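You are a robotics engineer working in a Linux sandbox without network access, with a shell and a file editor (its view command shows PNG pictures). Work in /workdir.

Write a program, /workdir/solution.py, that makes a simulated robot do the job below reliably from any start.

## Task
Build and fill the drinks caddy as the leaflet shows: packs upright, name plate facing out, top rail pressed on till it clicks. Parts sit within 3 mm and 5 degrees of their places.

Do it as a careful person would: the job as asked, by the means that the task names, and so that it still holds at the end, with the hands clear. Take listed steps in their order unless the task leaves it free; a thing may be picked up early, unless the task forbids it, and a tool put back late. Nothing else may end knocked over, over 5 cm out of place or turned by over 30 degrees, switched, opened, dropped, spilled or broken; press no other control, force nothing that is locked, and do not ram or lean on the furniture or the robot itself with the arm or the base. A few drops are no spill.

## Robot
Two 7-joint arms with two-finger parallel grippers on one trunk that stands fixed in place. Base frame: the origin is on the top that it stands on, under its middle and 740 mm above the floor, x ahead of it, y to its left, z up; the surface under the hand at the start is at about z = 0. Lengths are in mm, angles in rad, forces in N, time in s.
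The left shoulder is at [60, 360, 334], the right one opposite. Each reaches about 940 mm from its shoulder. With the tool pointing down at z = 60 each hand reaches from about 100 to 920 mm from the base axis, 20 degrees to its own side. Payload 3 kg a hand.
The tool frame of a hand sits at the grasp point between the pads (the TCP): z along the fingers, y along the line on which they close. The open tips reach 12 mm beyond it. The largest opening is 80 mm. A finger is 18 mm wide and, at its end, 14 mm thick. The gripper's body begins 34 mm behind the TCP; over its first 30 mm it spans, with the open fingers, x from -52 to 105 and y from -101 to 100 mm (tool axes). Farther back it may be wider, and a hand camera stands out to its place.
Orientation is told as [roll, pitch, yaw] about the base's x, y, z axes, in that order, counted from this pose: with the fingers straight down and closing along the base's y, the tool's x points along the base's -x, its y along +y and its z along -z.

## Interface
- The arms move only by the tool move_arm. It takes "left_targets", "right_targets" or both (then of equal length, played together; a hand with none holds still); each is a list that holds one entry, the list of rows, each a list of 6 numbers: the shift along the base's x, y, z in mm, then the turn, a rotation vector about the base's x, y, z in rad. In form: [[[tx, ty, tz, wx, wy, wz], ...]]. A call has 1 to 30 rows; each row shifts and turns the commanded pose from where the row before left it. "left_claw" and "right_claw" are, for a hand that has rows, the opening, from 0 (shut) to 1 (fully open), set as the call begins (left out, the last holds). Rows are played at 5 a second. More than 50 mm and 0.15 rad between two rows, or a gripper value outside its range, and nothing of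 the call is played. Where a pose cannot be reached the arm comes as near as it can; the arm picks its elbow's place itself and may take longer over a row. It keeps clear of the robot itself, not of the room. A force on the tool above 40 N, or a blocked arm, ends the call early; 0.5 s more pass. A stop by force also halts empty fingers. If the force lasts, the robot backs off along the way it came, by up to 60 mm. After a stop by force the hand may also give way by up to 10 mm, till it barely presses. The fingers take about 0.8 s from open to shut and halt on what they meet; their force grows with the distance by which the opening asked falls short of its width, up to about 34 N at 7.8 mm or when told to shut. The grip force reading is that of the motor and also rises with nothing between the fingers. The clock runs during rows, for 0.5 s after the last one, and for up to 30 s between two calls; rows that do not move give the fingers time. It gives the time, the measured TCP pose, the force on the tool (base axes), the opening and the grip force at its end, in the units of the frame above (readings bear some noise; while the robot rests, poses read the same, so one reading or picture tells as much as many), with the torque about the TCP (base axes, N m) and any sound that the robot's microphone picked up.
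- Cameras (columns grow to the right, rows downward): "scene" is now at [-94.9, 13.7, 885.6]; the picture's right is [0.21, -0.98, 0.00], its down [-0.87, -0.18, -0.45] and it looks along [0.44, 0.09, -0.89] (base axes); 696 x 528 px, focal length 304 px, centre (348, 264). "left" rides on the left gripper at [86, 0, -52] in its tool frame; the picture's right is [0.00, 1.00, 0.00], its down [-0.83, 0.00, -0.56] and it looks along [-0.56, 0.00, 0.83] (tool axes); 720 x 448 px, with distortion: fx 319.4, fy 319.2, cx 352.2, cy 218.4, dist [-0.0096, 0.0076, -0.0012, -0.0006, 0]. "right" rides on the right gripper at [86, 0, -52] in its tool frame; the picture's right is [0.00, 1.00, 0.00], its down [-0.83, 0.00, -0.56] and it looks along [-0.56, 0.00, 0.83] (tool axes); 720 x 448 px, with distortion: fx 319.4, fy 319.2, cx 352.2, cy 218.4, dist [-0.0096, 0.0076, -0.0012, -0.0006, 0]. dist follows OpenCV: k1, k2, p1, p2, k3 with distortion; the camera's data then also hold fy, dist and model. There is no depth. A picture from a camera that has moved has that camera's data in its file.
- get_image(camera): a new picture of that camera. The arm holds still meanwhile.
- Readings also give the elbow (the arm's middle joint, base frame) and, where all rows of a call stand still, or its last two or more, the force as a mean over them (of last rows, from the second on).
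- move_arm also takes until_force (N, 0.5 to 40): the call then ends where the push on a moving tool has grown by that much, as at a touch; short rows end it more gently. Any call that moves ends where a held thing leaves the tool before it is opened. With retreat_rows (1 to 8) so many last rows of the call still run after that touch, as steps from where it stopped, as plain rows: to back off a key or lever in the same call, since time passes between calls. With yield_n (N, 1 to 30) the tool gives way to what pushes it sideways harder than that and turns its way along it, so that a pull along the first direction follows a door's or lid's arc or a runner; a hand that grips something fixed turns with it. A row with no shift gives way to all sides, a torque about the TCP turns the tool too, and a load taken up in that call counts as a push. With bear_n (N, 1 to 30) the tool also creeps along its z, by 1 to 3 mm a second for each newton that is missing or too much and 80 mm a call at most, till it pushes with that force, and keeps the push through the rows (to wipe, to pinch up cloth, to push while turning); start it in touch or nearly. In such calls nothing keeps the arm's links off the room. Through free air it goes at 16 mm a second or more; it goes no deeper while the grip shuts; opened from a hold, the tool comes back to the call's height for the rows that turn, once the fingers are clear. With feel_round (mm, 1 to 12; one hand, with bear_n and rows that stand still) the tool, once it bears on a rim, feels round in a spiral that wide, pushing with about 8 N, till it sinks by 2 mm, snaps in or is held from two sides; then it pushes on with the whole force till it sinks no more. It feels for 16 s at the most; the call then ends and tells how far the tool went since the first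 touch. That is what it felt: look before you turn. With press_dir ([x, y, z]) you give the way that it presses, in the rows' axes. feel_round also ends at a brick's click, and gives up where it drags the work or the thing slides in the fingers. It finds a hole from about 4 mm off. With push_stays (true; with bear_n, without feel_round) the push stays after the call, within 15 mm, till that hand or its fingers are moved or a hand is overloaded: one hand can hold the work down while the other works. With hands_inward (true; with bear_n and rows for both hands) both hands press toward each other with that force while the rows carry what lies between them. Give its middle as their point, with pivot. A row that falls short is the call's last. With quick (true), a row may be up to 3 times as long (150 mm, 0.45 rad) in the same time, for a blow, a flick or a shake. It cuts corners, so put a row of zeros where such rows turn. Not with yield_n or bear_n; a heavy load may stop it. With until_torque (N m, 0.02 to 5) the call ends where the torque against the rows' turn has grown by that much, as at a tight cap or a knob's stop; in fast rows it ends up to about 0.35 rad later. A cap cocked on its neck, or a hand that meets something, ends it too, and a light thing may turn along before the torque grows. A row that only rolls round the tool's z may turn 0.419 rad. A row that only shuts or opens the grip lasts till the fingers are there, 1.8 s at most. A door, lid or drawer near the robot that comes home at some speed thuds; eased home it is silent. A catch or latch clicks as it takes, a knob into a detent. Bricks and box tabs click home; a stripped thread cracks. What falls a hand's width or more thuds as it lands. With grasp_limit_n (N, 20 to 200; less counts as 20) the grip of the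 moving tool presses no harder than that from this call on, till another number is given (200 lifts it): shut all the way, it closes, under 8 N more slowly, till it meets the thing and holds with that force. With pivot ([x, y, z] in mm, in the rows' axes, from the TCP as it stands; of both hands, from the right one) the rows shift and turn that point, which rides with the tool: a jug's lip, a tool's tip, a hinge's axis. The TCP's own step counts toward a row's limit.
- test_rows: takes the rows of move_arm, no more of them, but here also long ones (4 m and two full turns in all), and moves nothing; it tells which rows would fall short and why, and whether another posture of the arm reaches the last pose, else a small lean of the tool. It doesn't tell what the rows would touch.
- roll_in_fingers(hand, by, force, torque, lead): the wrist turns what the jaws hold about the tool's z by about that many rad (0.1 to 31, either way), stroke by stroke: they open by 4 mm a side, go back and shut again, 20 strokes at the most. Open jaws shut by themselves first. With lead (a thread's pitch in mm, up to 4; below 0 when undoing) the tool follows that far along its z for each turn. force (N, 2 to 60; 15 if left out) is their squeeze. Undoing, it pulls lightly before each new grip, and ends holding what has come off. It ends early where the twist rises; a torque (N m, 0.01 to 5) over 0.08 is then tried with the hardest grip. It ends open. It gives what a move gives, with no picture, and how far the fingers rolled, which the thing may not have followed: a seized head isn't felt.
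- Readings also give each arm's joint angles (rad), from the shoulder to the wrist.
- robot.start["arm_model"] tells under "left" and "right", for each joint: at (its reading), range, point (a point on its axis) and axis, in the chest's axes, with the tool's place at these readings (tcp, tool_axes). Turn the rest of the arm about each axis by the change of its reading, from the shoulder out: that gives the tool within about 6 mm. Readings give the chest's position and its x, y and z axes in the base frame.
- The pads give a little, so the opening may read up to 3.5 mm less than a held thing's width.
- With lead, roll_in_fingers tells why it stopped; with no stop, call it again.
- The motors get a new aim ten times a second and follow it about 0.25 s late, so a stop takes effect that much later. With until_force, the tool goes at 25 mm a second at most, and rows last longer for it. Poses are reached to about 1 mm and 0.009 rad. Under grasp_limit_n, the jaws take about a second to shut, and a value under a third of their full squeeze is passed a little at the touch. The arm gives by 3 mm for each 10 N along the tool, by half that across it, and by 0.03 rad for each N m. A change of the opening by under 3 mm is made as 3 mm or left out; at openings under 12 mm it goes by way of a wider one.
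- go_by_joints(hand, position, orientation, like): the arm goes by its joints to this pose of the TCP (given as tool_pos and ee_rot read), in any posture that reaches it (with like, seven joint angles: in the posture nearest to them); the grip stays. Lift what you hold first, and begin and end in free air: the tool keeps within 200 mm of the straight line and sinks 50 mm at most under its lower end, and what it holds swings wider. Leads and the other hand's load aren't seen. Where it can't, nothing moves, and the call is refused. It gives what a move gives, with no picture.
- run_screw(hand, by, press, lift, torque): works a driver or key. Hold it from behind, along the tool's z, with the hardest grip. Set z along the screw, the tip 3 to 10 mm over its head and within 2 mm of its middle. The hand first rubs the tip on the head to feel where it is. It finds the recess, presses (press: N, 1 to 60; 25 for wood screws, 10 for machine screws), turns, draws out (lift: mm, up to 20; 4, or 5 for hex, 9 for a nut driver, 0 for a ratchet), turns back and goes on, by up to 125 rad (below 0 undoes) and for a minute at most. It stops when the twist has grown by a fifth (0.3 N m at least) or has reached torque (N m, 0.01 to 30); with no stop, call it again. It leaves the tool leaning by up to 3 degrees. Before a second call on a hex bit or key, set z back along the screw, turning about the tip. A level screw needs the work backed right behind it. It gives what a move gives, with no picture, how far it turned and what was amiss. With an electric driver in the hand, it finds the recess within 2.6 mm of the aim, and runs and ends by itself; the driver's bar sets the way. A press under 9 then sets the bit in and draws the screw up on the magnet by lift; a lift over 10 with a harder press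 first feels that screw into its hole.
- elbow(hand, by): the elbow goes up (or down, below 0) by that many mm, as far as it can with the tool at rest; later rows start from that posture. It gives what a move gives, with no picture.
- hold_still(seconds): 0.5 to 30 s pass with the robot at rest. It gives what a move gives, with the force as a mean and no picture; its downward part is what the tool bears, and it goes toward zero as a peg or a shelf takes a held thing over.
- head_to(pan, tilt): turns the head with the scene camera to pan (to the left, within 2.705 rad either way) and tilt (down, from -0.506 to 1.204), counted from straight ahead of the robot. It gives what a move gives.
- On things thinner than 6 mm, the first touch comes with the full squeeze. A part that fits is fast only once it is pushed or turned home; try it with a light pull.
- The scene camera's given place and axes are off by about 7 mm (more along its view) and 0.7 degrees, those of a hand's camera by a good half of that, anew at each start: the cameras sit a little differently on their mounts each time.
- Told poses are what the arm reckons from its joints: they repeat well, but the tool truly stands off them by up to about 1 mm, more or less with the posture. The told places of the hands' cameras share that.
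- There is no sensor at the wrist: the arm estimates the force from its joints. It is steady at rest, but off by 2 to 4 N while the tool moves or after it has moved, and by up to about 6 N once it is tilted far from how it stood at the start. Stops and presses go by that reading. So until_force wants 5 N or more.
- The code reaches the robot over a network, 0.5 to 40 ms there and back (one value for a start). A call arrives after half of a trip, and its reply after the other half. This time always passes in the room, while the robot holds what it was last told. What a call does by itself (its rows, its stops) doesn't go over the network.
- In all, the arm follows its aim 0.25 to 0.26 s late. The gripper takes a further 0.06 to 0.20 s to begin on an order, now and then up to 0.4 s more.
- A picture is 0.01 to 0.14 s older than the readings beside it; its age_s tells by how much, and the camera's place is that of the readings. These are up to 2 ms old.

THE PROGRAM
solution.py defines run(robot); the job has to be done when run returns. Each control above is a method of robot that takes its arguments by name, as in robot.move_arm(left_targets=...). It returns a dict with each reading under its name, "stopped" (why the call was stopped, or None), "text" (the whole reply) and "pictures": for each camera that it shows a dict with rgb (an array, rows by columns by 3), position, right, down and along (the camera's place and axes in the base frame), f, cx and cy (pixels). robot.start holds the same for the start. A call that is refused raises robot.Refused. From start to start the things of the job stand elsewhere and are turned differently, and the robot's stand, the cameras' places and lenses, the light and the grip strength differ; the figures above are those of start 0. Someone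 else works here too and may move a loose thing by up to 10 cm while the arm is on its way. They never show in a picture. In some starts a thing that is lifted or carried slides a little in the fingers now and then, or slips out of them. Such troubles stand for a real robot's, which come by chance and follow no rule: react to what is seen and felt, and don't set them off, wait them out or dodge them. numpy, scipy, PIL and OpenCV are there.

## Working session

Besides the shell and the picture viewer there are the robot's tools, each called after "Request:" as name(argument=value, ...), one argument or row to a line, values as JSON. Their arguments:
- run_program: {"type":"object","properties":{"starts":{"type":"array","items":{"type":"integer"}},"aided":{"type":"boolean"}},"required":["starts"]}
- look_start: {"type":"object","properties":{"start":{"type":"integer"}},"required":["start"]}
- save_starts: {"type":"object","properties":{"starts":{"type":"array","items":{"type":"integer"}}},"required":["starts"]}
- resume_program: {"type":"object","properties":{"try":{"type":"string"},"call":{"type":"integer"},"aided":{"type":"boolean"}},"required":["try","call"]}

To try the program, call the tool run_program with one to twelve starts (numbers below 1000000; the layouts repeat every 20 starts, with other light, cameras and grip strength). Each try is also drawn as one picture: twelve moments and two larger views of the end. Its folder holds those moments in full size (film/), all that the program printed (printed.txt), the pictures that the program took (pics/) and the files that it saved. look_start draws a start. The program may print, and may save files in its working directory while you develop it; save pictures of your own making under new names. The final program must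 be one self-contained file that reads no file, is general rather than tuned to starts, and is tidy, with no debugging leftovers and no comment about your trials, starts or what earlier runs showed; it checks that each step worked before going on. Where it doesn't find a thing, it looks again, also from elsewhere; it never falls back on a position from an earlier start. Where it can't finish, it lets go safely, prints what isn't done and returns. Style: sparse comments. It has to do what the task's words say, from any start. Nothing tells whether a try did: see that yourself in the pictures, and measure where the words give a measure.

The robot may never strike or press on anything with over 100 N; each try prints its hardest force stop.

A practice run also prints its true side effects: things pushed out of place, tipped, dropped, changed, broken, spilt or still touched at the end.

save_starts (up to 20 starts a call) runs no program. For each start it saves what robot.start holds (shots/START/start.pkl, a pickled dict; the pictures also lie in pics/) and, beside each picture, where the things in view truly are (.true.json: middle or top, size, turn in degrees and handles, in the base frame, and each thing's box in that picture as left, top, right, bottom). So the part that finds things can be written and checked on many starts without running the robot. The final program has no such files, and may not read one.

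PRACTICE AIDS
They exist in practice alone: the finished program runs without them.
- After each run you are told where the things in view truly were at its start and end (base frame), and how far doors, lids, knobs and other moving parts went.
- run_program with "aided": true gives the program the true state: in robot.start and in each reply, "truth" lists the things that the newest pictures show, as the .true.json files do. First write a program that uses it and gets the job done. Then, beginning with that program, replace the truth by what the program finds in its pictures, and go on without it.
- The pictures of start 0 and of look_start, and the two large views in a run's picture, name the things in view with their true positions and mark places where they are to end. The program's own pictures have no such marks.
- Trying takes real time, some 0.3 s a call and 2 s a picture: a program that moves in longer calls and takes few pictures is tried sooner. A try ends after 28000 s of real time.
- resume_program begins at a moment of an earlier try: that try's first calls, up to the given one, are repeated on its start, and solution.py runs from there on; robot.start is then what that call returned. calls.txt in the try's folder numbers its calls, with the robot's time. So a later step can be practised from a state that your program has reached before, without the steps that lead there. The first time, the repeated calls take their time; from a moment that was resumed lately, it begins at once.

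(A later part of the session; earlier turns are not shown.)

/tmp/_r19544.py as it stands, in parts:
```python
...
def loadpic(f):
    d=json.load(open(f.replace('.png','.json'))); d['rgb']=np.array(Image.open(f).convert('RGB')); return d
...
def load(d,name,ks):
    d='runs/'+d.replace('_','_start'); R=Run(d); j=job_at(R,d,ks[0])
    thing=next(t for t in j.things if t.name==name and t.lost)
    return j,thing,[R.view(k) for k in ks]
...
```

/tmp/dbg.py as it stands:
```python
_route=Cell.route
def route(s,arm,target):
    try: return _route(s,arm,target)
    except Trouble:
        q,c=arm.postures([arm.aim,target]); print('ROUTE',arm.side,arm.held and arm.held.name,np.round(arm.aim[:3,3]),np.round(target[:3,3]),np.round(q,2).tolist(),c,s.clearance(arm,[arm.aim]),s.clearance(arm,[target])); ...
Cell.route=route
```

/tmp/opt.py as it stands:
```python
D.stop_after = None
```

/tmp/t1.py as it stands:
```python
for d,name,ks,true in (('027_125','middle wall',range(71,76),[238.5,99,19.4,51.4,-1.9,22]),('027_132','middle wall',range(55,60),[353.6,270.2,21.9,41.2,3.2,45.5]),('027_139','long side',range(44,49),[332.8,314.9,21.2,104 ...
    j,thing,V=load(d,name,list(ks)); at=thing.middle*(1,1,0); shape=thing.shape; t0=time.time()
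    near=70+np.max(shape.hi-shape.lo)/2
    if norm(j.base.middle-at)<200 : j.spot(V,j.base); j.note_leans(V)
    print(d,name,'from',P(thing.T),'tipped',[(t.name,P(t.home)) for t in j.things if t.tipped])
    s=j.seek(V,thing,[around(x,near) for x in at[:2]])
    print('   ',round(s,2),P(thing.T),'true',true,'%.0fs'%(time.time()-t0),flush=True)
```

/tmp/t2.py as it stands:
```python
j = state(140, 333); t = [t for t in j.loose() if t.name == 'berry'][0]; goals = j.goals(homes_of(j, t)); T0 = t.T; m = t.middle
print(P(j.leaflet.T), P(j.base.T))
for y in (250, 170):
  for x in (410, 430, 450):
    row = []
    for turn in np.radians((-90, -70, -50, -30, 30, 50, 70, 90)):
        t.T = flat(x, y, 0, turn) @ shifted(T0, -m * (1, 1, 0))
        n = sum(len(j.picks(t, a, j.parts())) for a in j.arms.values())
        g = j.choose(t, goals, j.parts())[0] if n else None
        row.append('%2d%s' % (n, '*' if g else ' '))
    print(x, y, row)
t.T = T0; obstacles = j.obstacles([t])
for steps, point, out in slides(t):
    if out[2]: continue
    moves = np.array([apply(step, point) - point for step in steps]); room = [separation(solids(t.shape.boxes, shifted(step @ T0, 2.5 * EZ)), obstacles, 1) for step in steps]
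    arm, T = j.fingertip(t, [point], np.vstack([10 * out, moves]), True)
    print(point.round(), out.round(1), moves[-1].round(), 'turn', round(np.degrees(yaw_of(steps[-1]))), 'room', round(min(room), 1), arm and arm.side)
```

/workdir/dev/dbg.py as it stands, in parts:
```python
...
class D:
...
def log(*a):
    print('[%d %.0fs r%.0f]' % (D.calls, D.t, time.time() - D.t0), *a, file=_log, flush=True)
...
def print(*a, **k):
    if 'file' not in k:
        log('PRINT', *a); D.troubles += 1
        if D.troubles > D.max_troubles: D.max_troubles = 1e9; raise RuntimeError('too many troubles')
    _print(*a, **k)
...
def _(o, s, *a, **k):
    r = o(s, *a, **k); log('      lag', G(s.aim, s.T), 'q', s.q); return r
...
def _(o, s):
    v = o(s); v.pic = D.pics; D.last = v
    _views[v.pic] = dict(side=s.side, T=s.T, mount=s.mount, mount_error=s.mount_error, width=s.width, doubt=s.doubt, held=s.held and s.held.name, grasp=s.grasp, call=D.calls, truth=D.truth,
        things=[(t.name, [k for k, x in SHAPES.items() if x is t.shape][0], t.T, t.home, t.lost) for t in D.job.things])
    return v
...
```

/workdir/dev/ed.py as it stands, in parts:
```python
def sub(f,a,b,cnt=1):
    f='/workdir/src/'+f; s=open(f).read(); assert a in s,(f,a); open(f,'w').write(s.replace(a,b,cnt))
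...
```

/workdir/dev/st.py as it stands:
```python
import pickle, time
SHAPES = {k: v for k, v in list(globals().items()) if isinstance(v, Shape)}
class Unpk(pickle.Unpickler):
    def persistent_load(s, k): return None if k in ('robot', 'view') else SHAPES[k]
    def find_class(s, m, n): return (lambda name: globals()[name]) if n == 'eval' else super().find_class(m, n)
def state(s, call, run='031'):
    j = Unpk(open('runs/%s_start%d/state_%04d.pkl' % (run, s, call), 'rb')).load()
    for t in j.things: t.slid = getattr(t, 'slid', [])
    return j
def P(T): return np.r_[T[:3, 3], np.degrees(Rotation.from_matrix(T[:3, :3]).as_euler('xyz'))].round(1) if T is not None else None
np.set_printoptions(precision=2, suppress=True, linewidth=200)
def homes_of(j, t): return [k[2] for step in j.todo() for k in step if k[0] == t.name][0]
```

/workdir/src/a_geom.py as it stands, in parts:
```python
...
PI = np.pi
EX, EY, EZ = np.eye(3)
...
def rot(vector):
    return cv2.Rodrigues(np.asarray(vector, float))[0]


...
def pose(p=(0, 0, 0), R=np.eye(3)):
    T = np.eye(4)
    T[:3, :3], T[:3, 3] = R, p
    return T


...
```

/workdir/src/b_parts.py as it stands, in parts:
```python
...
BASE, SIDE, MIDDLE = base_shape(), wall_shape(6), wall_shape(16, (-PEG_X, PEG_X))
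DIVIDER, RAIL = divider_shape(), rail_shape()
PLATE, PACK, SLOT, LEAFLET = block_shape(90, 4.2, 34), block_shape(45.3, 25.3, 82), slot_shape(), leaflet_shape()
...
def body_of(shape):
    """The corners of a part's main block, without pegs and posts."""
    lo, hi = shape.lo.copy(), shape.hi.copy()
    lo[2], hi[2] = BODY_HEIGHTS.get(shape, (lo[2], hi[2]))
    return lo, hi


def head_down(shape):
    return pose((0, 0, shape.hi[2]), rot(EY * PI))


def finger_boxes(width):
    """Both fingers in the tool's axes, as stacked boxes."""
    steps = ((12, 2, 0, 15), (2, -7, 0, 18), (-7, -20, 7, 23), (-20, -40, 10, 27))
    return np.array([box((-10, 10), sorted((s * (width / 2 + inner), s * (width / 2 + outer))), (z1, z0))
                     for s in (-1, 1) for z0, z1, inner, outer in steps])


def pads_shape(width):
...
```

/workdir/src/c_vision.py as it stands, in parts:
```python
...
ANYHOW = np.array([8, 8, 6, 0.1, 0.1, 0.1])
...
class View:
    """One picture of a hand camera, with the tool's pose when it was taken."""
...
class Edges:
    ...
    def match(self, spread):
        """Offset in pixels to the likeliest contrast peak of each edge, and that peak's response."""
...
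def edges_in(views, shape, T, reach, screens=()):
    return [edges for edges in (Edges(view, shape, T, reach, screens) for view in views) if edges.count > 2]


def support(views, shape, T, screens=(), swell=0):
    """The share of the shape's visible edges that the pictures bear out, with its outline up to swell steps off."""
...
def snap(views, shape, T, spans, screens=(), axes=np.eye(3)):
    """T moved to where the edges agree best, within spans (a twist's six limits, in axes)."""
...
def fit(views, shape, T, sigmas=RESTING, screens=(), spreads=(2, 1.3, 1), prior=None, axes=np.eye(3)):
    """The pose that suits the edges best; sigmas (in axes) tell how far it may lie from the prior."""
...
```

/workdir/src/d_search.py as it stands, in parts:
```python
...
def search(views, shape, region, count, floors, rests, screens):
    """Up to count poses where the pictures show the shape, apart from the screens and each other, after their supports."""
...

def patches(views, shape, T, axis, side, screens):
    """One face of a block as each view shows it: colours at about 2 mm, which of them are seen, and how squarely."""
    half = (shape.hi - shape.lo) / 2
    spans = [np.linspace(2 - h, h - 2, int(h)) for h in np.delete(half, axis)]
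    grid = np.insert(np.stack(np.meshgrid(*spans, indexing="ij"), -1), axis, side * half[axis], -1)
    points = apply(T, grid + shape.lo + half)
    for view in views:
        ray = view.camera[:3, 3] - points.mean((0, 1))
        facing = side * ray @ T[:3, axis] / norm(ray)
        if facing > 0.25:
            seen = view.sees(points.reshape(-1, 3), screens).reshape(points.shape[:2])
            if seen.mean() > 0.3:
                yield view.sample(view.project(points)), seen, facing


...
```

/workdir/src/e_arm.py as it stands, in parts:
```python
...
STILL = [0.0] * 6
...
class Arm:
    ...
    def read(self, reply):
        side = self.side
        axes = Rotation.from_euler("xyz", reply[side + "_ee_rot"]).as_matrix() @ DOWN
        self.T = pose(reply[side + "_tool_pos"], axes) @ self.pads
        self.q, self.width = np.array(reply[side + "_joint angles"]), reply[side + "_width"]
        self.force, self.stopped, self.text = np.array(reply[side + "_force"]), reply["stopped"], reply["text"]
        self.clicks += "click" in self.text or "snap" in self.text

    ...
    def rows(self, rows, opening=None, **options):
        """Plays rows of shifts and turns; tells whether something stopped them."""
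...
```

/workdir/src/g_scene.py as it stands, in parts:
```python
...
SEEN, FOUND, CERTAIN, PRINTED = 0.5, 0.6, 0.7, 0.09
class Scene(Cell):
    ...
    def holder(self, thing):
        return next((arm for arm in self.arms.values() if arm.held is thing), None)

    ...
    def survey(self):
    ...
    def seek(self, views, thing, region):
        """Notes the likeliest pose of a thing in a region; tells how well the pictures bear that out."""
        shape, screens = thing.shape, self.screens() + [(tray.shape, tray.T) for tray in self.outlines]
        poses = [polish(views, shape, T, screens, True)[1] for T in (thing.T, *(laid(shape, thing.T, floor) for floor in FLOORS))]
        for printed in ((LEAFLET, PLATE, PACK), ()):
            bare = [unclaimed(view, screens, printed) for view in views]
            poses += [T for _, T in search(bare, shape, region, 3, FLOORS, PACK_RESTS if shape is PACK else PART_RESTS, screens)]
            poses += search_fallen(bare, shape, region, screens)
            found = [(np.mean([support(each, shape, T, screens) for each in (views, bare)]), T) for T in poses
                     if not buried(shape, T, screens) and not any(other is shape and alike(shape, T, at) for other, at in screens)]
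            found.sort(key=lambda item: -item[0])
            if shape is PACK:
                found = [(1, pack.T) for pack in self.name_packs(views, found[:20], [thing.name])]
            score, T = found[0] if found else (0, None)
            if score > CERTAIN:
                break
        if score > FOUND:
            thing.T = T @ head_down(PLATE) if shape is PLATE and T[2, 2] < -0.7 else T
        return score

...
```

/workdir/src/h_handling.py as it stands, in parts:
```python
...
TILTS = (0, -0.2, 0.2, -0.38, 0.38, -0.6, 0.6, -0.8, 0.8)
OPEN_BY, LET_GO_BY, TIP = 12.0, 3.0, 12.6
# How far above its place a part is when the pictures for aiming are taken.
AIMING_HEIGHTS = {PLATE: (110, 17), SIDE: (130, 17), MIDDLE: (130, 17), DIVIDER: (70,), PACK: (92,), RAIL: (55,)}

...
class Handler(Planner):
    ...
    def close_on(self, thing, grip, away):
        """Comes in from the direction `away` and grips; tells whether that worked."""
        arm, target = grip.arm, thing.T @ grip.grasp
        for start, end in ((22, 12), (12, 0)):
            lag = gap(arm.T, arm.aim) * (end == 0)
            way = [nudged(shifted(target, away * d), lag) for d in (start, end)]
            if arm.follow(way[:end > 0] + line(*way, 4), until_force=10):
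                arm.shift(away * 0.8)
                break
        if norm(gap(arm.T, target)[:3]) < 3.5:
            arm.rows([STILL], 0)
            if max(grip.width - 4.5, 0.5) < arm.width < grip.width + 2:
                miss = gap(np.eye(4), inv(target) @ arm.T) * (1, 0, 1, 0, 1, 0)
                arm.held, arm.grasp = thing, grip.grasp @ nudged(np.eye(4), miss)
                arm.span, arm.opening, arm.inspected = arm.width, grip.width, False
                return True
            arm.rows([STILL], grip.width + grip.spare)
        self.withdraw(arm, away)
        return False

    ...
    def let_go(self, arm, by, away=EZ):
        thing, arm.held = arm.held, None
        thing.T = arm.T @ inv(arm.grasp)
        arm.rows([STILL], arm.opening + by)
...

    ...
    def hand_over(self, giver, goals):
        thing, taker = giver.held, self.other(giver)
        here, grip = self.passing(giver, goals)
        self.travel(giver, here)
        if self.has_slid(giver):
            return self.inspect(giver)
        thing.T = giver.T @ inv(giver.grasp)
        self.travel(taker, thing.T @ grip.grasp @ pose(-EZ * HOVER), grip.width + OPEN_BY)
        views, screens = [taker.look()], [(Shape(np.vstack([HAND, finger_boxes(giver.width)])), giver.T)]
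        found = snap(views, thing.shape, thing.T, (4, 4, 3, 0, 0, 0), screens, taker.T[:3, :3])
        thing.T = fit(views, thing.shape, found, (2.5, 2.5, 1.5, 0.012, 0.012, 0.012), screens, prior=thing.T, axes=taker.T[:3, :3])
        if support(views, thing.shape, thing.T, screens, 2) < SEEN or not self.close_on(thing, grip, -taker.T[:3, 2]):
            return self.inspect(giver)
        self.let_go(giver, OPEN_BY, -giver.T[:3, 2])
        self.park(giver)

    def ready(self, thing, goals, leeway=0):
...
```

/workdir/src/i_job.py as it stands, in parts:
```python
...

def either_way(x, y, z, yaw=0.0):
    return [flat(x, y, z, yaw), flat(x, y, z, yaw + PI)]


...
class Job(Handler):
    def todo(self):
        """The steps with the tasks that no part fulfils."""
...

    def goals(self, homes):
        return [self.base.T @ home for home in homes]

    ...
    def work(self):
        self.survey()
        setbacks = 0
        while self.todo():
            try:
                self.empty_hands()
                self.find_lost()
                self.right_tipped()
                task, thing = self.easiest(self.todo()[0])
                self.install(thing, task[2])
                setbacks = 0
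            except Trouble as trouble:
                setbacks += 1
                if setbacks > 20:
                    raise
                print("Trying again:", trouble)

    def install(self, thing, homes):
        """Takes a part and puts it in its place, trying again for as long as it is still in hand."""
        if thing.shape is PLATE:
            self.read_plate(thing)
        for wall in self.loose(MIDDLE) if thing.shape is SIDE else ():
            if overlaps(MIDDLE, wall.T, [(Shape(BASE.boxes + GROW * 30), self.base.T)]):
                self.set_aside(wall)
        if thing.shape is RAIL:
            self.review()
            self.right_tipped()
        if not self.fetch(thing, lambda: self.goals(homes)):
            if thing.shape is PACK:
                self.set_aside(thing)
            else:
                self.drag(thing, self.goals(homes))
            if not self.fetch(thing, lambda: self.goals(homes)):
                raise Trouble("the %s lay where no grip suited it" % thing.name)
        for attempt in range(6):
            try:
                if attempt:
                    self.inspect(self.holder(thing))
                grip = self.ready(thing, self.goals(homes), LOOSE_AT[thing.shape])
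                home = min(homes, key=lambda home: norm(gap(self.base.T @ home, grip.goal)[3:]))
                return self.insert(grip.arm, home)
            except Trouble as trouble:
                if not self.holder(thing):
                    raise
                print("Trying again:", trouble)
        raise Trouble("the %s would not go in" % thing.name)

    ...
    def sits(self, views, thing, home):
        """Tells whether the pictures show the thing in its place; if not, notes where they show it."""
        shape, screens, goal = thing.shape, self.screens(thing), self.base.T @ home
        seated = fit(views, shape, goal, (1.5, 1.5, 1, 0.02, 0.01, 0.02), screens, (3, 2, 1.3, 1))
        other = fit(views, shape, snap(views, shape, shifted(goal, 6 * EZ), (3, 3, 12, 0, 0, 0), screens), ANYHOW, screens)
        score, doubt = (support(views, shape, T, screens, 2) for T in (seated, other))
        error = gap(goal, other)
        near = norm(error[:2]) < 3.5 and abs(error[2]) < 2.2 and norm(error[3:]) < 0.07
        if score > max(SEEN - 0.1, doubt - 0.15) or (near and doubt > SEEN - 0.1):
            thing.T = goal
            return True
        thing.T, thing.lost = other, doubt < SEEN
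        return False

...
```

```bash
cd /workdir; cat > /tmp/e.py <<'E'
from ed import *
sub('b_parts.py', '''def head_down(shape):
    return pose((0, 0, shape.hi[2]), rot(EY * PI))
''', '''def head_down(shape):
    return pose((0, 0, sum(body_of(shape))[2]), rot(EY * PI))


@functools.lru_cache(maxsize=None)
def notches_of(shape):
    """The shape with only the edges that run into its notches, which tell which way up it is."""
    notches, (a, b) = copy.copy(shape), (shape.edges[:, :3], shape.edges[:, 3:6])
    notches.edges = shape.edges[(np.abs(a[:, 0]) < shape.hi[0] - 2) & (np.abs(a - b)[:, 0] < 0.1)]
    return notches
''')
E
PYTHONPATH=dev python3 /tmp/e.py; grep -n "BODY_HEIGHTS =" src/*.py; grep -n "head_down" src/*.py | cut -c1-120; sed -n '/^class View/,/def project/p' src/c_vision.py
cat > /tmp/t.py <<'E'
import re
def load_views(d):
    V = Unpk(open(d + '/views.pkl', 'rb')).load()
    files=[f for f in sorted(glob.glob(d+'/pics/*_[lr]*.png'),key=lambda f:int(os.path.basename(f).split('_')[0])) if '/000_' not in f]
    return V, files
class A: pass
def mkview(V, files, k):
    a = A(); a.__dict__.update(V[k]); a.held = None
    return View(loadpic(files[k - 1]), a)
def evid(views, shape, T, screens):
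    N = notches_of(shape); es = edges_in(views, N, T, 3, screens)
    tot = sum(e.weight.sum() for e in es)
    got = sum(cv2.dilate(e.crest, np.ones((1, 3)))[:, e.half] @ e.weight for e in es)
    return '%.2f(%4.1f/%4.1f)' % (support(views, N, T, screens, 1), got, tot)
NM = {'long side': SIDE, 'divider': DIVIDER, 'middle wall': MIDDLE}
for d in sorted(glob.glob('runs/03[0-3]_*') + glob.glob('runs/02[6-9]_*')):
    if not os.path.exists(d + '/views.pkl'): continue
    name = None; V = None; n = 0
    for l in open(d + '/log.txt'):
        m = re.search(r'FIND AGAIN (.*?) \[', l)
        if m: name = m.group(1)
        m = re.match(r'\[(\d+) .*found again \[(.*?)\]', l)
        if m and name in NM and n < 3:
            n += 1
            if V is None: V, files = load_views(d)
            call = int(m.group(1)); p = np.array(m.group(2).split(), float); T = pose(p[:3], Rotation.from_euler('xyz', p[3:], degrees=True).as_matrix())
            ks = [k for k in V if V[k]['call'] <= call][-5:]
            if not ks or V[ks[-1]]['call'] != call or len(files) < ks[-1]: continue
            views = [mkview(V, files, k) for k in ks]; sh = NM[name]
            scr = [(SHAPES[t[1]], t[2]) for t in V[ks[-1]]['things'] if not t[4]]
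            out = []
            for U in (T, T @ head_down(sh)):
                U2 = fit(views, sh, U, ANYHOW, scr, (3, 2, 1.3, 1, 1)) if U is not T else U
                out.append('%.2f %s %s' % (support(views, sh, U2, scr), evid(views, sh, U, scr), evid(views, sh, U2, scr) if U is not T else ''))
            print(d[5:], call, name[:6], 'up %.2f' % T[2, 2], ' | '.join(out), flush=True)
E
time dev/r.sh dev/st.py /tmp/t.py 2>&1 | tail -70
```

```text
src/b_parts.py:142:BODY_HEIGHTS = {MIDDLE: (0, WALL_TOP - GROOVE_FLOOR), RAIL: RAIL.boxes[0, :, 2]}
src/b_parts.py:171:def head_down(shape):
src/g_scene.py:135:            T = found[k][1] if found[k][1][2, 2] > -0.7 else found[k][1] @ head_down(PACK)
src/g_scene.py:137:            packs.append(Thing(flavour, PACK, T @ head_down(PACK) if wrong_way else T))
src/g_scene.py:232:            thing.T = T @ head_down(PLATE) if shape is PLATE and T[2, 2] < -0.7 else T
src/g_scene.py:263:                plate.T = plate.T @ head_down(PLATE)
class View:
    """One picture of a hand camera, with the tool's pose when it was taken."""

    def __init__(self, picture, arm):
        self.arm, self.rgb = arm, picture["rgb"].astype(np.float32)
        # The readings tell the tool's place best, the picture's data its axes.
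        self.tool = pose(arm.T[:3, 3], camera_pose(picture)[:3, :3] @ arm.mount[:3, :3].T)
        self.told = self.tool @ arm.mount
        self.f = np.array([picture["f"], picture.get("fy", picture["f"])])
        self.centre = np.array([picture["cx"], picture["cy"]])
        self.dist = np.array(picture.get("dist", np.zeros(5)), float)
        self.size = np.array(self.rgb.shape[1::-1])
        self.free = None
        self.fingers = [(Shape(finger_boxes(arm.width) + GROW * (0.5 + arm.doubt)), self.tool)]

    @property
    def camera(self):
        return self.told @ self.arm.mount_error

    def project(self, points):
026_start124 226 divide up 1.00 0.78 0.70( 9.5/12.5)  | 0.66 0.31( 6.0/19.2) 0.33( 6.1/19.1)
026_start125 272 divide up 1.00 0.83 0.72( 8.8/10.8)  | 0.70 0.25( 4.9/19.3) 0.25( 5.2/19.6)
026_start126 327 divide up 1.00 0.65 0.33( 3.5/10.3)  | 0.66 0.36( 6.4/17.1) 0.36( 6.8/17.3)
026_start127 143 long s up 1.00 0.77 0.72(50.0/68.7)  | 0.69 0.43( 5.6/13.0) 0.44( 5.9/13.0)
027_start125 232 long s up -0.07 0.78 0.82(71.4/85.2)  | 0.48 0.13( 5.9/96.9) 0.13( 6.0/97.0)
027_start126 170 middle up 0.05 0.82 0.86(76.9/86.3)  | 0.49 0.16( 8.7/92.6) 0.16( 9.0/93.0)
027_start126 297 divide up 1.00 0.82 0.73(18.2/23.5)  | 0.65 0.32(10.7/33.6) 0.31(10.4/33.6)
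027_start126 357 divide up 1.00 0.74 0.00( 0.0/ 0.0)  | 0.70 0.19( 0.5/ 1.0) 0.20( 0.4/ 0.8)
027_start128 315 divide up 0.99 0.83 0.63( 8.8/12.5)  | 0.70 0.36( 6.8/18.7) 0.35( 6.5/18.4)
027_start129 112 long s up -0.38 0.78 0.86(61.1/68.8)  | 0.51 0.19(10.5/94.2) 0.18(10.3/94.4)
027_start129 168 long s up -0.00 0.48 0.09( 4.6/54.1)  | 0.50 0.04( 1.8/52.2) 0.04( 1.9/52.8)
027_start133 375 divide up -0.22 0.83 0.84(40.8/47.6)  | 0.57 0.14( 5.9/44.1) 0.14( 6.2/45.7)
027_start134 142 long s up -0.22 0.79 0.86(66.4/74.1)  | 0.52 0.22(12.5/99.1) 0.21(11.8/99.3)
027_start134 203 middle up 1.00 0.83 0.78(101.1/128.4)  | 0.71 0.31( 4.2/13.6) 0.32( 4.4/13.5)
027_start134 280 divide up 0.20 0.86 0.87(46.7/52.6)  | 0.61 0.17( 9.1/57.2) 0.17( 9.0/57.2)
027_start135 259 middle up -0.27 0.78 0.77(70.5/86.4)  | 0.48 0.15(13.3/113.1) 0.15(13.5/113.1)
027_start136 161 middle up 0.09 0.81 0.84(77.2/91.5)  | 0.50 0.15( 8.8/91.7) 0.16( 9.1/91.9)
027_start136 287 divide up 0.02 0.85 0.78(37.8/47.7)  | 0.61 0.21( 9.2/46.2) 0.22(10.0/48.0)
027_start136 364 divide up 0.03 0.87 0.81(35.9/43.4)  | 0.64 0.14( 6.1/41.4) 0.14( 6.1/41.4)
027_start137 162 middle up 1.00 0.75 0.80(100.3/125.5)  | 0.59 0.36( 6.7/16.5) 0.37( 6.7/16.4)
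027_start137 283 divide up 0.00 0.85 0.81(31.7/38.5)  | 0.71 0.39(13.8/37.1) 0.40(14.3/37.1)
027_start138 142 long s up 0.00 0.87 0.80(71.5/87.5)  | 0.58 0.10( 4.8/92.6) 0.10( 4.8/92.8)
027_start138 230 middle up 1.00 0.81 0.83(108.6/132.4)  | 0.63 0.36( 6.6/18.2) 0.40( 7.4/18.0)
027_start138 330 divide up -0.34 0.84 0.80(27.1/32.8)  | 0.62 0.12( 2.8/26.6) 0.12( 2.8/26.7)
027_start139 144 long s up -0.84 0.80 0.82(53.4/60.7)  | 0.48 0.08( 4.5/92.2) 0.08( 4.5/91.9)
027_start139 232 long s up 0.00 0.49 0.10( 4.6/55.7)  | 0.53 0.05( 1.5/52.2) 0.05( 1.5/51.3)
029_start125 295 middle up 0.62 0.84 0.91(87.4/95.7)  | 0.55 0.06( 2.6/50.7) 0.06( 2.6/50.8)
029_start125 310 middle up 0.53 0.87 0.87(97.6/111.5)  | 0.61 0.07( 2.8/53.5) 0.07( 2.7/53.5)
029_start125 335 middle up 0.14 0.86 0.93(55.8/58.8)  | 0.50 0.15( 8.6/82.1) 0.15( 8.4/85.1)
031_start141 255 divide up 0.00 0.85 0.80(25.4/30.6)  | 0.62 0.17( 6.4/38.2) 0.17( 6.3/38.0)
031_start141 333 divide up -0.03 0.82 0.76(38.4/49.1)  | 0.59 0.13( 5.4/46.5) 0.13( 5.7/46.6)
031_start142 130 long s up -0.20 0.71 0.69(44.4/64.1)  | 0.41 0.04( 1.0/83.3) 0.04( 1.1/83.5)
031_start142 322 divide up 0.93 0.79 0.75(13.5/16.8)  | 0.62 0.24( 6.5/26.0) 0.24( 6.4/25.9)
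031_start144 130 long s up 0.00 0.83 0.77(73.5/93.4)  | 0.52 0.06( 2.5/94.3) 0.07( 2.7/93.6)
031_start144 251 divide up -0.94 0.81 0.77(16.8/20.6)  | 0.67 0.26( 3.4/13.1) 0.29( 3.7/13.1)
031_start144 270 divide up 0.01 0.78 0.81(38.6/46.7)  | 0.55 0.16( 6.9/46.0) 0.15( 6.8/46.1)
031_start145 133 divide up 1.00 0.81 0.65( 8.0/10.9)  | 0.67 0.26( 4.9/17.9) 0.26( 4.9/18.3)
031_start145 432 divide up 0.99 0.80 0.66( 8.6/11.7)  | 0.66 0.26( 4.8/21.9) 0.26( 4.9/21.7)
031_start146 121 long s up 0.00 0.85 0.83(73.9/88.5)  | 0.50 0.03( 1.4/88.8) 0.03( 1.4/89.1)
031_start146 210 middle up 0.01 0.80 0.83(73.5/86.3)  | 0.49 0.16( 8.2/93.1) 0.17( 8.5/93.4)
031_start146 390 divide up 0.02 0.79 0.80(40.3/49.0)  | 0.57 0.14( 6.2/46.0) 0.14( 6.1/45.9)
031_start147 150 middle up -0.01 0.91 0.90(81.9/88.5)  | 0.61 0.18( 8.2/83.9) 0.19( 8.5/84.0)
031_start147 174 middle up -0.01 0.89 0.87(78.1/86.3)  | 0.58 0.17(13.0/100.0) 0.18(13.1/100.0)
031_start147 199 middle up -0.01 0.89 0.88(78.9/86.8)  | 0.58 0.17(12.6/97.1) 0.17(12.6/99.2)
031_start148 113 long s up -0.15 0.78 0.80(55.4/66.8)  | 0.50 0.11( 3.7/91.5) 0.11( 3.9/91.8)
031_start148 157 long s up -0.27 0.79 0.79(70.4/86.5)  | 0.48 0.09( 3.2/95.2) 0.09( 3.2/95.5)
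031_start148 218 middle up 0.97 0.73 0.74(120.0/162.8)  | 0.56 0.25( 9.7/39.1) 0.25(10.1/39.0)
032_start149 127 middle up 1.00 0.83 0.79(99.5/124.8)  | 0.72 0.21( 3.5/17.0) 0.25( 3.9/16.0)
032_start150 124 middle up 0.60 0.80 0.88(92.0/103.8)  | 0.52 0.07( 3.0/50.5) 0.07( 3.1/52.1)
032_start150 211 middle up 0.56 0.84 0.88(79.5/88.0)  | 0.57 0.09( 3.1/53.1) 0.09( 3.1/53.3)
032_start150 227 middle up 0.51 0.86 0.88(69.9/76.8)  | 0.57 0.10( 3.7/55.7) 0.10( 3.6/55.9)
032_start151 126 middle up 0.65 0.79 0.83(90.0/106.8)  | 0.54 0.07( 2.9/46.8) 0.07( 2.9/47.8)
032_start152 127 middle up 0.60 0.77 0.82(91.6/110.9)  | 0.52 0.04( 2.2/57.1) 0.04( 2.3/57.3)
032_start154 135 middle up 0.96 0.80 0.78(100.9/129.9)  | 0.67 0.16( 2.2/14.0) 0.17( 2.2/12.0)
032_start154 149 middle up 0.96 0.76 0.76(99.3/131.0)  | 0.60 0.25( 3.2/12.9) 0.23( 3.0/12.6)
032_start154 170 middle up 0.96 0.83 0.80(103.9/128.9)  | 0.68 0.26( 4.2/16.0) 0.26( 3.9/15.5)
032_start158 123 middle up 1.00 0.83 0.79(104.5/130.2)  | 0.73 0.27( 3.7/14.3) 0.26( 3.6/14.1)
033_start202 132 long s up -0.99 0.74 0.43( 4.4/ 8.7)  | 0.70 0.40(19.6/50.1) 0.49(25.7/50.6)
033_start202 198 middle up 1.00 0.83 0.84(115.7/137.7)  | 0.67 0.28( 7.0/25.3) 0.29( 7.3/25.6)
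033_start206 144 long s up 1.00 0.83 0.75(43.0/56.7)  | 0.84 0.61( 7.2/11.3) 0.63( 7.3/11.0)
real	0m28.824s
user	0m27.261s
sys	0m0.468s
```

```bash
cd /workdir; cat > /tmp/e.py <<'E'
from ed import *
sub('d_search.py', '''def patches(views, shape, T, axis, side, screens):''', '''def notch_evidence(views, shape, T, screens):
    """How much more of a part's notches the pictures show than chance would."""
    found = edges_in(views, notches_of(shape), T, 3, screens)
    return sum((e.crest[:, e.half - 1:e.half + 2].max(1) - 0.35) @ e.weight for e in found)


def right_way_up(views, shape, T, screens, doubt=3):
    """A notched part's pose, or its reverse if the notches show there; in doubt, the more upright one."""
    reverse = T @ head_down(shape)
    reverse = fit(views, shape, snap(views, shape, reverse, (4, 7, 7, 0.1, 0, 0), screens, reverse[:3, :3]), ANYHOW, screens)
    return max((T, reverse), key=lambda T: notch_evidence(views, shape, T, screens) + doubt / 2 * T[2, 2])


def patches(views, shape, T, axis, side, screens):''')
sub('g_scene.py', '''        if score > FOUND:
            thing.T = T @ head_down(PLATE) if shape is PLATE and T[2, 2] < -0.7 else T
''', '''        if score > FOUND and shape in (SIDE, MIDDLE, DIVIDER):
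            thing.T = right_way_up(views, shape, T, screens)
        elif score > FOUND:
            thing.T = T @ head_down(PLATE) if shape is PLATE and T[2, 2] < -0.7 else T
''')
E
PYTHONPATH=dev python3 /tmp/e.py
python3 - <<'E'
s=open('/tmp/t.py').read()
head=s[:s.index("for d in sorted")]
open('/tmp/t1.py','w').write(s[:s.index("            out = []")]+'''            R = right_way_up(views, sh, T, scr); rev = T @ head_down(sh); rev = fit(views, sh, snap(views, sh, rev, (4, 7, 7, 0.1, 0, 0), scr, rev[:3, :3]), ANYHOW, scr)
            a, b = notch_evidence(views, sh, T, scr), notch_evidence(views, sh, rev, scr)
            if R is not T or a - b < 6: print(d[5:], call, name[:6], 'up %.2f' % T[2, 2], 'FLIP' if R is not T else '', round(a, 1), round(b, 1), P(R), flush=True)
''')
open('/tmp/t2.py','w').write(head+'''
res = []
for d in sorted(glob.glob('runs/033_*') + glob.glob('runs/026_*') + glob.glob('runs/031_*')):
    if not os.path.exists(d + '/views.pkl'): continue
    V = None
    for l in open(d + '/log.txt'):
        m = re.search(r'sits long side True pic (\\d+)', l)
        if m:
            if V is None: V, files = load_views(d)
            k = int(m.group(1))
            if k + 1 not in V: continue
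            before = [t[2] for t in V[k]['things'] if t[1] == 'SIDE' and t[3] is None]
            idx = [i for i, (a, b) in enumerate(zip(V[k]['things'], V[k + 1]['things'])) if a[1] == 'SIDE' and a[3] is None and b[3] is not None]
            if not idx: continue
            T = V[k + 1]['things'][idx[0]][2]
            views = [mkview(V, files, k)]; scr = [(SHAPES[t[1]], t[2]) for i, t in enumerate(V[k]['things']) if not t[4] and i != idx[0]]
            T = fit(views, SIDE, T, (1.5, 1.5, 1, 0.02, 0.01, 0.02), scr, (3, 2, 1.3, 1))
            rev = T @ head_down(SIDE); rev = fit(views, SIDE, snap(views, SIDE, rev, (4, 7, 7, 0.1, 0, 0), scr, rev[:3, :3]), ANYHOW, scr)
            a, b = notch_evidence(views, SIDE, T, scr), notch_evidence(views, SIDE, rev, scr)
            res.append((round(a - b, 1), d[5:], k, round(a, 1), round(b, 1)))
res.sort(); print(len(res), [r[0] for r in res]); print(res[:5])
''')
E
(dev/r.sh dev/st.py /tmp/t1.py 2>&1 | tail -20) & (dev/r.sh dev/st.py /tmp/t2.py 2>&1 | tail -8 | sed 's/np.float64//g'); wait
```

```text
58 [(-3.6), (4.0), (4.2), (4.4), (4.5), (4.6), (4.7), (4.8), (4.8), (4.8), (5.0), (5.0), (5.1), (5.1), (5.2), (5.3), (5.4), (5.4), (5.5), (5.5), (5.5), (5.5), (5.5), (5.5), (5.6), (5.6), (5.6), (5.7), (5.7), (5.7), (5.8), (5.9), (6.0), (6.1), (6.1), (6.1), (6.2), (6.2), (6.3), (6.3), (6.4), (6.4), (6.4), (6.4), (6.4), (6.5), (6.5), (6.6), (6.6), (6.7), (6.8), (7.0), (7.3), (7.4), (7.4), (7.6), (8.5), (9.0)]
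[((-3.6), '033_start202', 50, (-2.3), (1.2)), ((4.0), '031_start147', 31, (4.6), (0.6)), ((4.2), '026_start124', 46, (4.8), (0.7)), ((4.4), '033_start201', 34, (4.9), (0.5)), ((4.5), '026_start121', 34, (5.2), (0.7))]
026_start124 226 divide up 1.00  5.1 -0.6 [ 271.5 -193.6   10.4    4.4   -0.2   89.9]
026_start126 327 divide up 1.00  -0.1 0.5 [271.7  14.3  17.7   0.    0.  155.6]
027_start126 357 divide up 1.00  0 0.2 [263.4 148.3  -0.7   0.    0.  155.5]
027_start128 315 divide up 0.99  4.4 0.1 [319.2 -54.6  10.4  -9.7  -0.3  90.1]
027_start129 168 long s up -0.00  -14.3 -16.6 [227.1 493.7   1.6  90.1   0.1  95.4]
027_start139 232 long s up 0.00  -14.9 -16.5 [238.8 491.3   4.1  90.    0.   92.9]
031_start145 133 divide up 1.00  4.2 -1.6 [ 315.9 -163.1    9.9    5.7    0.    86.8]
033_start202 132 long s up -0.99 FLIP 1.3 12.5 [217.8 399.5  10.1   5.7   0.   92.9]
```

```bash
cd /workdir; grep -l "crack" runs/0[23]*/log.txt; cat > /tmp/e.py <<'E'
from ed import *
sub('i_job.py', '''            thing.T = goal
            return True
        thing.T, thing.lost''', '''            reverse = shape is SIDE and right_way_up(views, shape, seated, screens, 0)[2, 2] < 0
            thing.T = goal @ head_down(shape) if reverse else goal
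            return not reverse
        thing.T, thing.lost''')
sub('h_handling.py', '''            arm.rows([STILL], 0)
            if max(''', '''            # A pack does not stand the full squeeze of two hands.
            arm.rows([STILL], 0, grasp_limit_n=GENTLE if thing.shape is PACK and self.holder(thing) else FIRM)
            if max(''')
sub('h_handling.py', '''        self.let_go(giver, OPEN_BY, -giver.T[:3, 2])
''', '''        self.let_go(giver, OPEN_BY, -giver.T[:3, 2])
        taker.rows([STILL], 0, grasp_limit_n=FIRM)
''')
sub('h_handling.py', '''OPEN_BY, LET_GO_BY, TIP = 12.0, 3.0, 12.6
''', '''OPEN_BY, LET_GO_BY, TIP = 12.0, 3.0, 12.6
GENTLE, FIRM = 20, 200
''')
sub('e_arm.py', '''        self.clicks += ''', '''        self.time = reply["time_s"]
        self.clicks += ''')
sub('i_job.py', '''        self.survey()
        setbacks = 0
        while self.todo():
            try:
''', '''        self.survey()
        setbacks, self.since = 0, self.now()
        while self.todo():
            try:
''')
sub('i_job.py', '''                setbacks = 0
            except Trouble as trouble:
                setbacks += 1
                if setbacks > 20:
                    raise
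''', '''                setbacks, self.since = 0, self.now()
            except Trouble as trouble:
                setbacks += 1
                if setbacks > 20 or self.now() > self.since + PATIENCE:
                    raise
''')
sub('i_job.py', '''                if not self.holder(thing):
                    raise
''', '''                if not self.holder(thing) or self.now() > self.since + PATIENCE:
                    raise
''')
sub('i_job.py', '''    def goals(self, homes):''', '''    def now(self):
        return max(arm.time for arm in self.arms.values())

    def goals(self, homes):''')
sub('i_job.py', '''

def either_way(''', '''# Seconds without a part going in, after which the job is given up.
PATIENCE = 900


def either_way(''')
E
PYTHONPATH=dev python3 /tmp/e.py; sed -n 1,20p src/i_job.py; cat dev/slip3.py; cat dev/md.sh dev/mk.sh; sed -n 174,200p dev/dbg.py | cut -c1-200; sed -n 1,25p src/g_scene.py
```

```text
runs/033_start208/log.txt


# ---------------------------------------------------------------- the job

# The heights at which a part that goes straight down changes between creeping and moving freely.
STRAIGHT_IN = {DIVIDER: (50, 43, 26, 19, 4, -3), PACK: (51, 43, 4, -3), RAIL: (40, 33, 18, 10)}
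# Where else to try, along the camera's line of sight, in which a picture tells least.
SIDE_STEPS = {DIVIDER: (0, 2, -2), PACK: (0, 2.5, -2.5), RAIL: (0, 1.6, -1.6)}
# The height under which a part has passed all that it can catch on.
LOOSE_AT = {PLATE: 4.5, SIDE: 4.5, MIDDLE: 4.5, DIVIDER: 19.5, PACK: 20, RAIL: 3}
# Seconds without a part going in, after which the job is given up.
PATIENCE = 900


def either_way(x, y, z, yaw=0.0):
    return [flat(x, y, z, yaw), flat(x, y, z, yaw + PI)]


def steps():
    """The leaflet's steps, each a list of tasks in free order: a name, a shape and the poses on the base that will do."""

# ---- test: let parts fall on the way to the caddy, and tip a wall
D.rng = None; D.dropped = []; D.aiming = False; D.tipped = False
DROPS = {PLATE: 0, SIDE: 0, MIDDLE: 1}
def _rng(s):
    if D.rng is None: D.rng = np.random.default_rng(int(abs(s.base.T[0, 3]) * 1e6))
    return D.rng
@wrapm(Job, 'aim')
def _(o, s, arm, home, trusting=False):
    rng = _rng(s); thing = arm.held
    if thing not in D.dropped and rng.random() < DROPS[thing.shape]:
        D.dropped.append(thing); other = s.other(arm)
        if other.side not in s.parked and not other.held: s.park(other)
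        s.parked.discard(arm.side)
        path = s.route(arm, shifted(s.base.T @ home, EZ * AIMING_HEIGHTS[thing.shape][0]) @ arm.grasp)
        k = max(1, int(len(path) * rng.uniform(0.78, 1.04)))
        arm.follow(path[:k])
        arm.held = None
        arm.follow(path[k:k + 1], arm.opening + 14, rest=1)
        thing.T = arm.T @ inv(arm.grasp); thing.lost = True
        log('DROPPED', thing.name, k, 'of', len(path), P(thing.T), 'on base', P(inv(s.base.T) @ thing.T))
        raise Trouble('test drop')
    thing in D.dropped or D.dropped.append(thing)
    return o(s, arm, home, trusting)

_steps = steps
def steps(): return _steps()[1:3]
D.limit = 1500
#!/bin/bash
# md.sh [stop_after|None] [state.pkl] [extra.py]
cd /workdir
echo "D.stop_after = ${1:-None}" > /tmp/opt.py
if [ -n "$2" ] && [ "$2" != "-" ]; then python3 -c "
import base64,zlib,sys
print('D.state = %r' % base64.b64encode(zlib.compress(open('$2','rb').read())).decode())" >> /tmp/opt.py; fi
dev/mk.sh dev/dbg.py /tmp/opt.py $3
#!/bin/bash
cd /workdir; cat src/[a-y]_*.py "$@" > solution.py; python3 -m py_compile solution.py
    o(s)
    for t in s.things: log('found', t.name, P(t.T))
    for a in s.arms.values(): log('mount', a.side, G(np.eye(4), a.mount_error))
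@wrapm(Job, 'easiest')
def _(o, s, *a):
    D.n += 1; dump(s, 'state_%04d.pkl' % D.calls); dump(_views, 'views.pkl')
    if D.stop_after is not None and D.n > D.stop_after: raise RuntimeError('debug stop')
    r = o(s, *a); log('=== INSTALL', r[1].name); return r
@wrapm(Job, '__init__')
def _(o, s, robot):
    D.job = s
    if D.state:
        u = Unpk(io.BytesIO(zlib.decompress(base64.b64decode(D.state)))); u.robot = robot; old = u.load(); s.__dict__.update(old.__dict__)
        type(s).survey = lambda s: None
    else: o(s, robot)
_run = run
def run(robot):
    try: _run(Spy(robot))
    except Exception:
        log(traceback.format_exc()); _print(traceback.format_exc()[-600:])
    dump(_views, 'views.pkl'); log('END')


# ---------------------------------------------------------------- knowing where things are

# For each hand: where its camera looks (point, distance, yaw, tilt), and what it seeks in which part of the table.
LOOKS = {"left": (((400, 520, 0), 370, 0, 0.6), ((340, 480, 30), 290, 1.0, 0.45), ((380, 200, 0), 400, -0.6, 0.6),
                  ((300, 140, 0), 370, -1.0, 0.45)),
         "right": (((450, -400, 0), 400, 0, 0.6), ((420, -330, 20), 320, 1.6, 0.1), ((380, -170, 20), 320, 3.0, 0.1),
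                   ((450, -120, 0), 400, 0, 0.6), ((400, -130, 20), 300, 0, 0.1), ((400, -100, 20), 320, -1.2, 0.1),
                   ((330, 60, 0), 400, 0.6, 0.6))}
KIT = {"left": (("long side", SIDE, 2), ("middle wall", MIDDLE, 1), ("top rail", RAIL, 1)),
       "right": (("divider", DIVIDER, 5), ("pack", PACK, 8), ("name plate", PLATE, 1))}
ZONES = {"left": ((150, 520), (250, 660)), "right": ((180, 620), (-520, 150)), "base": ((150, 420), (-30, 330))}
SEEN, FOUND, CERTAIN, PRINTED = 0.5, 0.6, 0.7, 0.09


class Scene(Cell):
    def __init__(self, robot):
        super().__init__(robot)
        self.base, self.leaflet = Thing("base", BASE, None), Thing("leaflet", LEAFLET, None)
        self.overviews, self.random = {}, np.random.default_rng(0)

    def screens(self, *apart):
        held = {arm.held: (Shape(arm.held.shape.boxes + GROW * 2), arm.T @ inv(arm.grasp))
                for arm in self.arms.values() if arm.held}
```

```bash
cd /workdir; cat > dev/only.py <<'E'

_steps = steps
def steps(): return [[t for t in _steps()[4] if t[0] == 'coffee']]
D.limit = 600
E
dev/md.sh None - dev/only.py
```

```text
(no output)
```

Request:
run_program(
  starts=[208],
  aided=true,
)

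```text
start 208: the program ran to its end; ended at 221 s after 97 calls; force stops 0; side effects: none; picture: runs/034_start208/film.png
truly, at the start (base frame, mm): caddy base middle [258.0, 196.0, 9.0], turned 178.0 degrees; long side middle [233.0, 507.0, 37.0], turned -90.0 degrees; long side middle [298.0, 507.0, 37.0], turned -90.0 degrees; thick middle wall middle [368.0, 508.0, 44.0], turned -90.0 degrees; dark divider middle [226.0, -55.0, 33.0], turned 0.0 degrees; dark divider middle [226.0, -195.0, 33.0], turned 0.0 degrees; dark divider middle [272.0, -55.0, 33.0], turned 0.0 degrees; dark divider middle [272.0, -195.0, 33.0], turned 0.0 degrees; dark divider middle [318.0, -55.0, 33.0], turned 0.0 degrees; name plate middle [318.0, -195.0, 27.0], turned -90.0 degrees; orange drink pack middle [457.0, -92.0, 51.0], turned -123.0 degrees; cocoa drink pack middle [396.0, -165.0, 51.0], turned 37.0 degrees; lemon drink pack middle [446.0, -233.0, 51.0], turned -90.0 degrees; mint drink pack middle [420.0, -23.0, 51.0], turned 106.0 degrees; berry drink pack middle [380.0, -233.0, 51.0], turned -90.0 degrees; coffee drink pack middle [544.0, -143.0, 23.0], turned 0.0 degrees
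truly, at the end (base frame, mm): caddy base middle [258.0, 196.0, 9.0], turned 178.0 degrees; long side middle [233.0, 507.0, 37.0], turned -90.0 degrees; long side middle [298.0, 507.0, 37.0], turned -90.0 degrees; thick middle wall middle [368.0, 508.0, 44.0], turned -90.0 degrees; dark divider middle [226.0, -55.0, 33.0], turned 0.0 degrees; dark divider middle [226.0, -195.0, 33.0], turned 0.0 degrees; dark divider middle [272.0, -55.0, 33.0], turned 0.0 degrees; dark divider middle [272.0, -195.0, 33.0], turned 0.0 degrees; dark divider middle [318.0, -55.0, 33.0], turned 0.0 degrees; name plate middle [318.0, -195.0, 27.0], turned -90.0 degrees; orange drink pack middle [457.0, -92.0, 51.0], turned -123.0 degrees; cocoa drink pack middle [396.0, -165.0, 51.0], turned 37.0 degrees; lemon drink pack middle [446.0, -233.0, 51.0], turned -90.0 degrees; mint drink pack middle [420.0, -23.0, 51.0], turned 106.0 degrees; berry drink pack middle [380.0, -233.0, 51.0], turned -90.0 degrees; coffee drink pack middle [285.0, 171.0, 59.0], turned 178.0 degrees
Trying again: it may have slid in the fingers
```

```bash
cd /workdir; grep -E "grasp_limit|HANDOVER|TAKE|PRINT|crack|CHECKED|END|claw': 0.47|Error" runs/034_start208/log.txt | cut -c1-190; grep -A8 "grasp_limit_n': 200" runs/034_start208/log.txt | tail -9 | grep -v lag | cut -c1-160
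```

```text
[52 94s r192] TAKE coffee right [ 501.9 -143.5   22.7   71.6  -89.9  108.7] grasp [ 11.6   0.   25.  180.   78.5  -0. ] w 25.3 cost 5.7 goal None
[53 128s r219]     move_arm r 16 {'right_claw': 0.47} p [527.3, -143.5, 73.6] F [-0.8, 0.3, 1.9] w 37.7 gf 0.1  
[57 132s r226]     move_arm r 1 {'grasp_limit_n': 200, 'right_claw': 0.0} p [528.7, -143.2, 34.4] F [-0.4, 0.2, 2.3] w 25.2 gf 43.1  
[58 134s r229] HANDOVER from right coffee [ 12.4   0.   25.1 180.   78.6  -0. ]
[62 152s r270]     move_arm l 30 {'left_claw': 0.47} p [559.3, -152.0, 280.6] F [0.6, -0.4, 0.2] w 37.7 gf 0.0  
[68 159s r285]     move_arm l 1 {'grasp_limit_n': 20, 'left_claw': 0.0} p [560.1, -168.2, 243.8] F [0.4, 1.5, -1.3] w 24.5 gf 19.0  
[69 160s r287]     move_arm r 1 {'right_claw': 0.47} p [560.8, -189.9, 200.9] F [2.5, 0.3, 0.8] w 37.4 gf 0.1  
[71 162s r293]     move_arm l 1 {'grasp_limit_n': 200, 'left_claw': 0.0} p [560.1, -168.3, 243.3] F [0.7, 1.3, -1.5] w 24.1 gf 41.3  
[76 174s r320] PRINT Trying again: it may have slid in the fingers
[93 210s r414] CHECKED coffee True truth coffee drink pack [285.0, 171.0, 59.0] d=[-0.1  1.4 -0.7] yaw 178.0 tilt 0
[97 221s r432] END
[71 162s r293]     move_arm l 1 {'grasp_limit_n': 200, 'left_claw': 0.0} p [560.1, -168.3, 243.3] F [0.7, 1.3, -1.5] w 24.1 gf 41.3  
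[72 167s r305]     move_arm r 21 {} p [469.8, -742.2, 273.6] F [1.5, -1.1, 1.8] w 37.4 gf 0.0  
[73 169s r309]     go_by_joints r 0 {'hand': 'right'} p [469.6, -742.2, 273.8] F [0.0, -0.8, 1.4] w 37.4 gf 0.1  
[74 170s r311]     move_arm r 1 {} p [469.9, -742.1, 273.7] F [0.0, -0.8, 1.3] w 37.4 gf 0.1  
[75 174s r318]     move_arm l 16 {} p [284.1, 172.0, 183.2] F [0.0, 0.2, -0.6] w 24.1 gf 41.7  
```

```bash
cd /workdir; dev/mk.sh; cp solution.py dev/bak/solution_1531.py; head -30 solution.py; python3 -m pyflakes solution.py 2>&1 | head; grep -n -i -E "open\(|debug|trial|start [0-9]|truth|pickle|time\.time" solution.py; awk 'length>150' solution.py | wc -l; wc -l solution.py
```

```text
"""Builds and fills the drinks caddy: name plate, walls, dividers, packs, top rail."""
import copy
import functools
import itertools
from collections import namedtuple

import cv2
import numpy as np
from scipy.optimize import linear_sum_assignment
from scipy.sparse.csgraph import dijkstra
from scipy.spatial.transform import Rotation

PI = np.pi
EX, EY, EZ = np.eye(3)
CORNERS = np.array(list(itertools.product((-1.0, 1.0), repeat=3)))
GROW = np.array([[-1.0], [1.0]])


class Trouble(Exception):
    """A step did not work."""


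# ---------------------------------------------------------------- geometry

def rot(vector):
    return cv2.Rodrigues(np.asarray(vector, float))[0]


def rotvec(matrix):
    return Rotation.from_matrix(matrix).as_rotvec()
python3.13: No module named pyflakes
0
2450 solution.py
```

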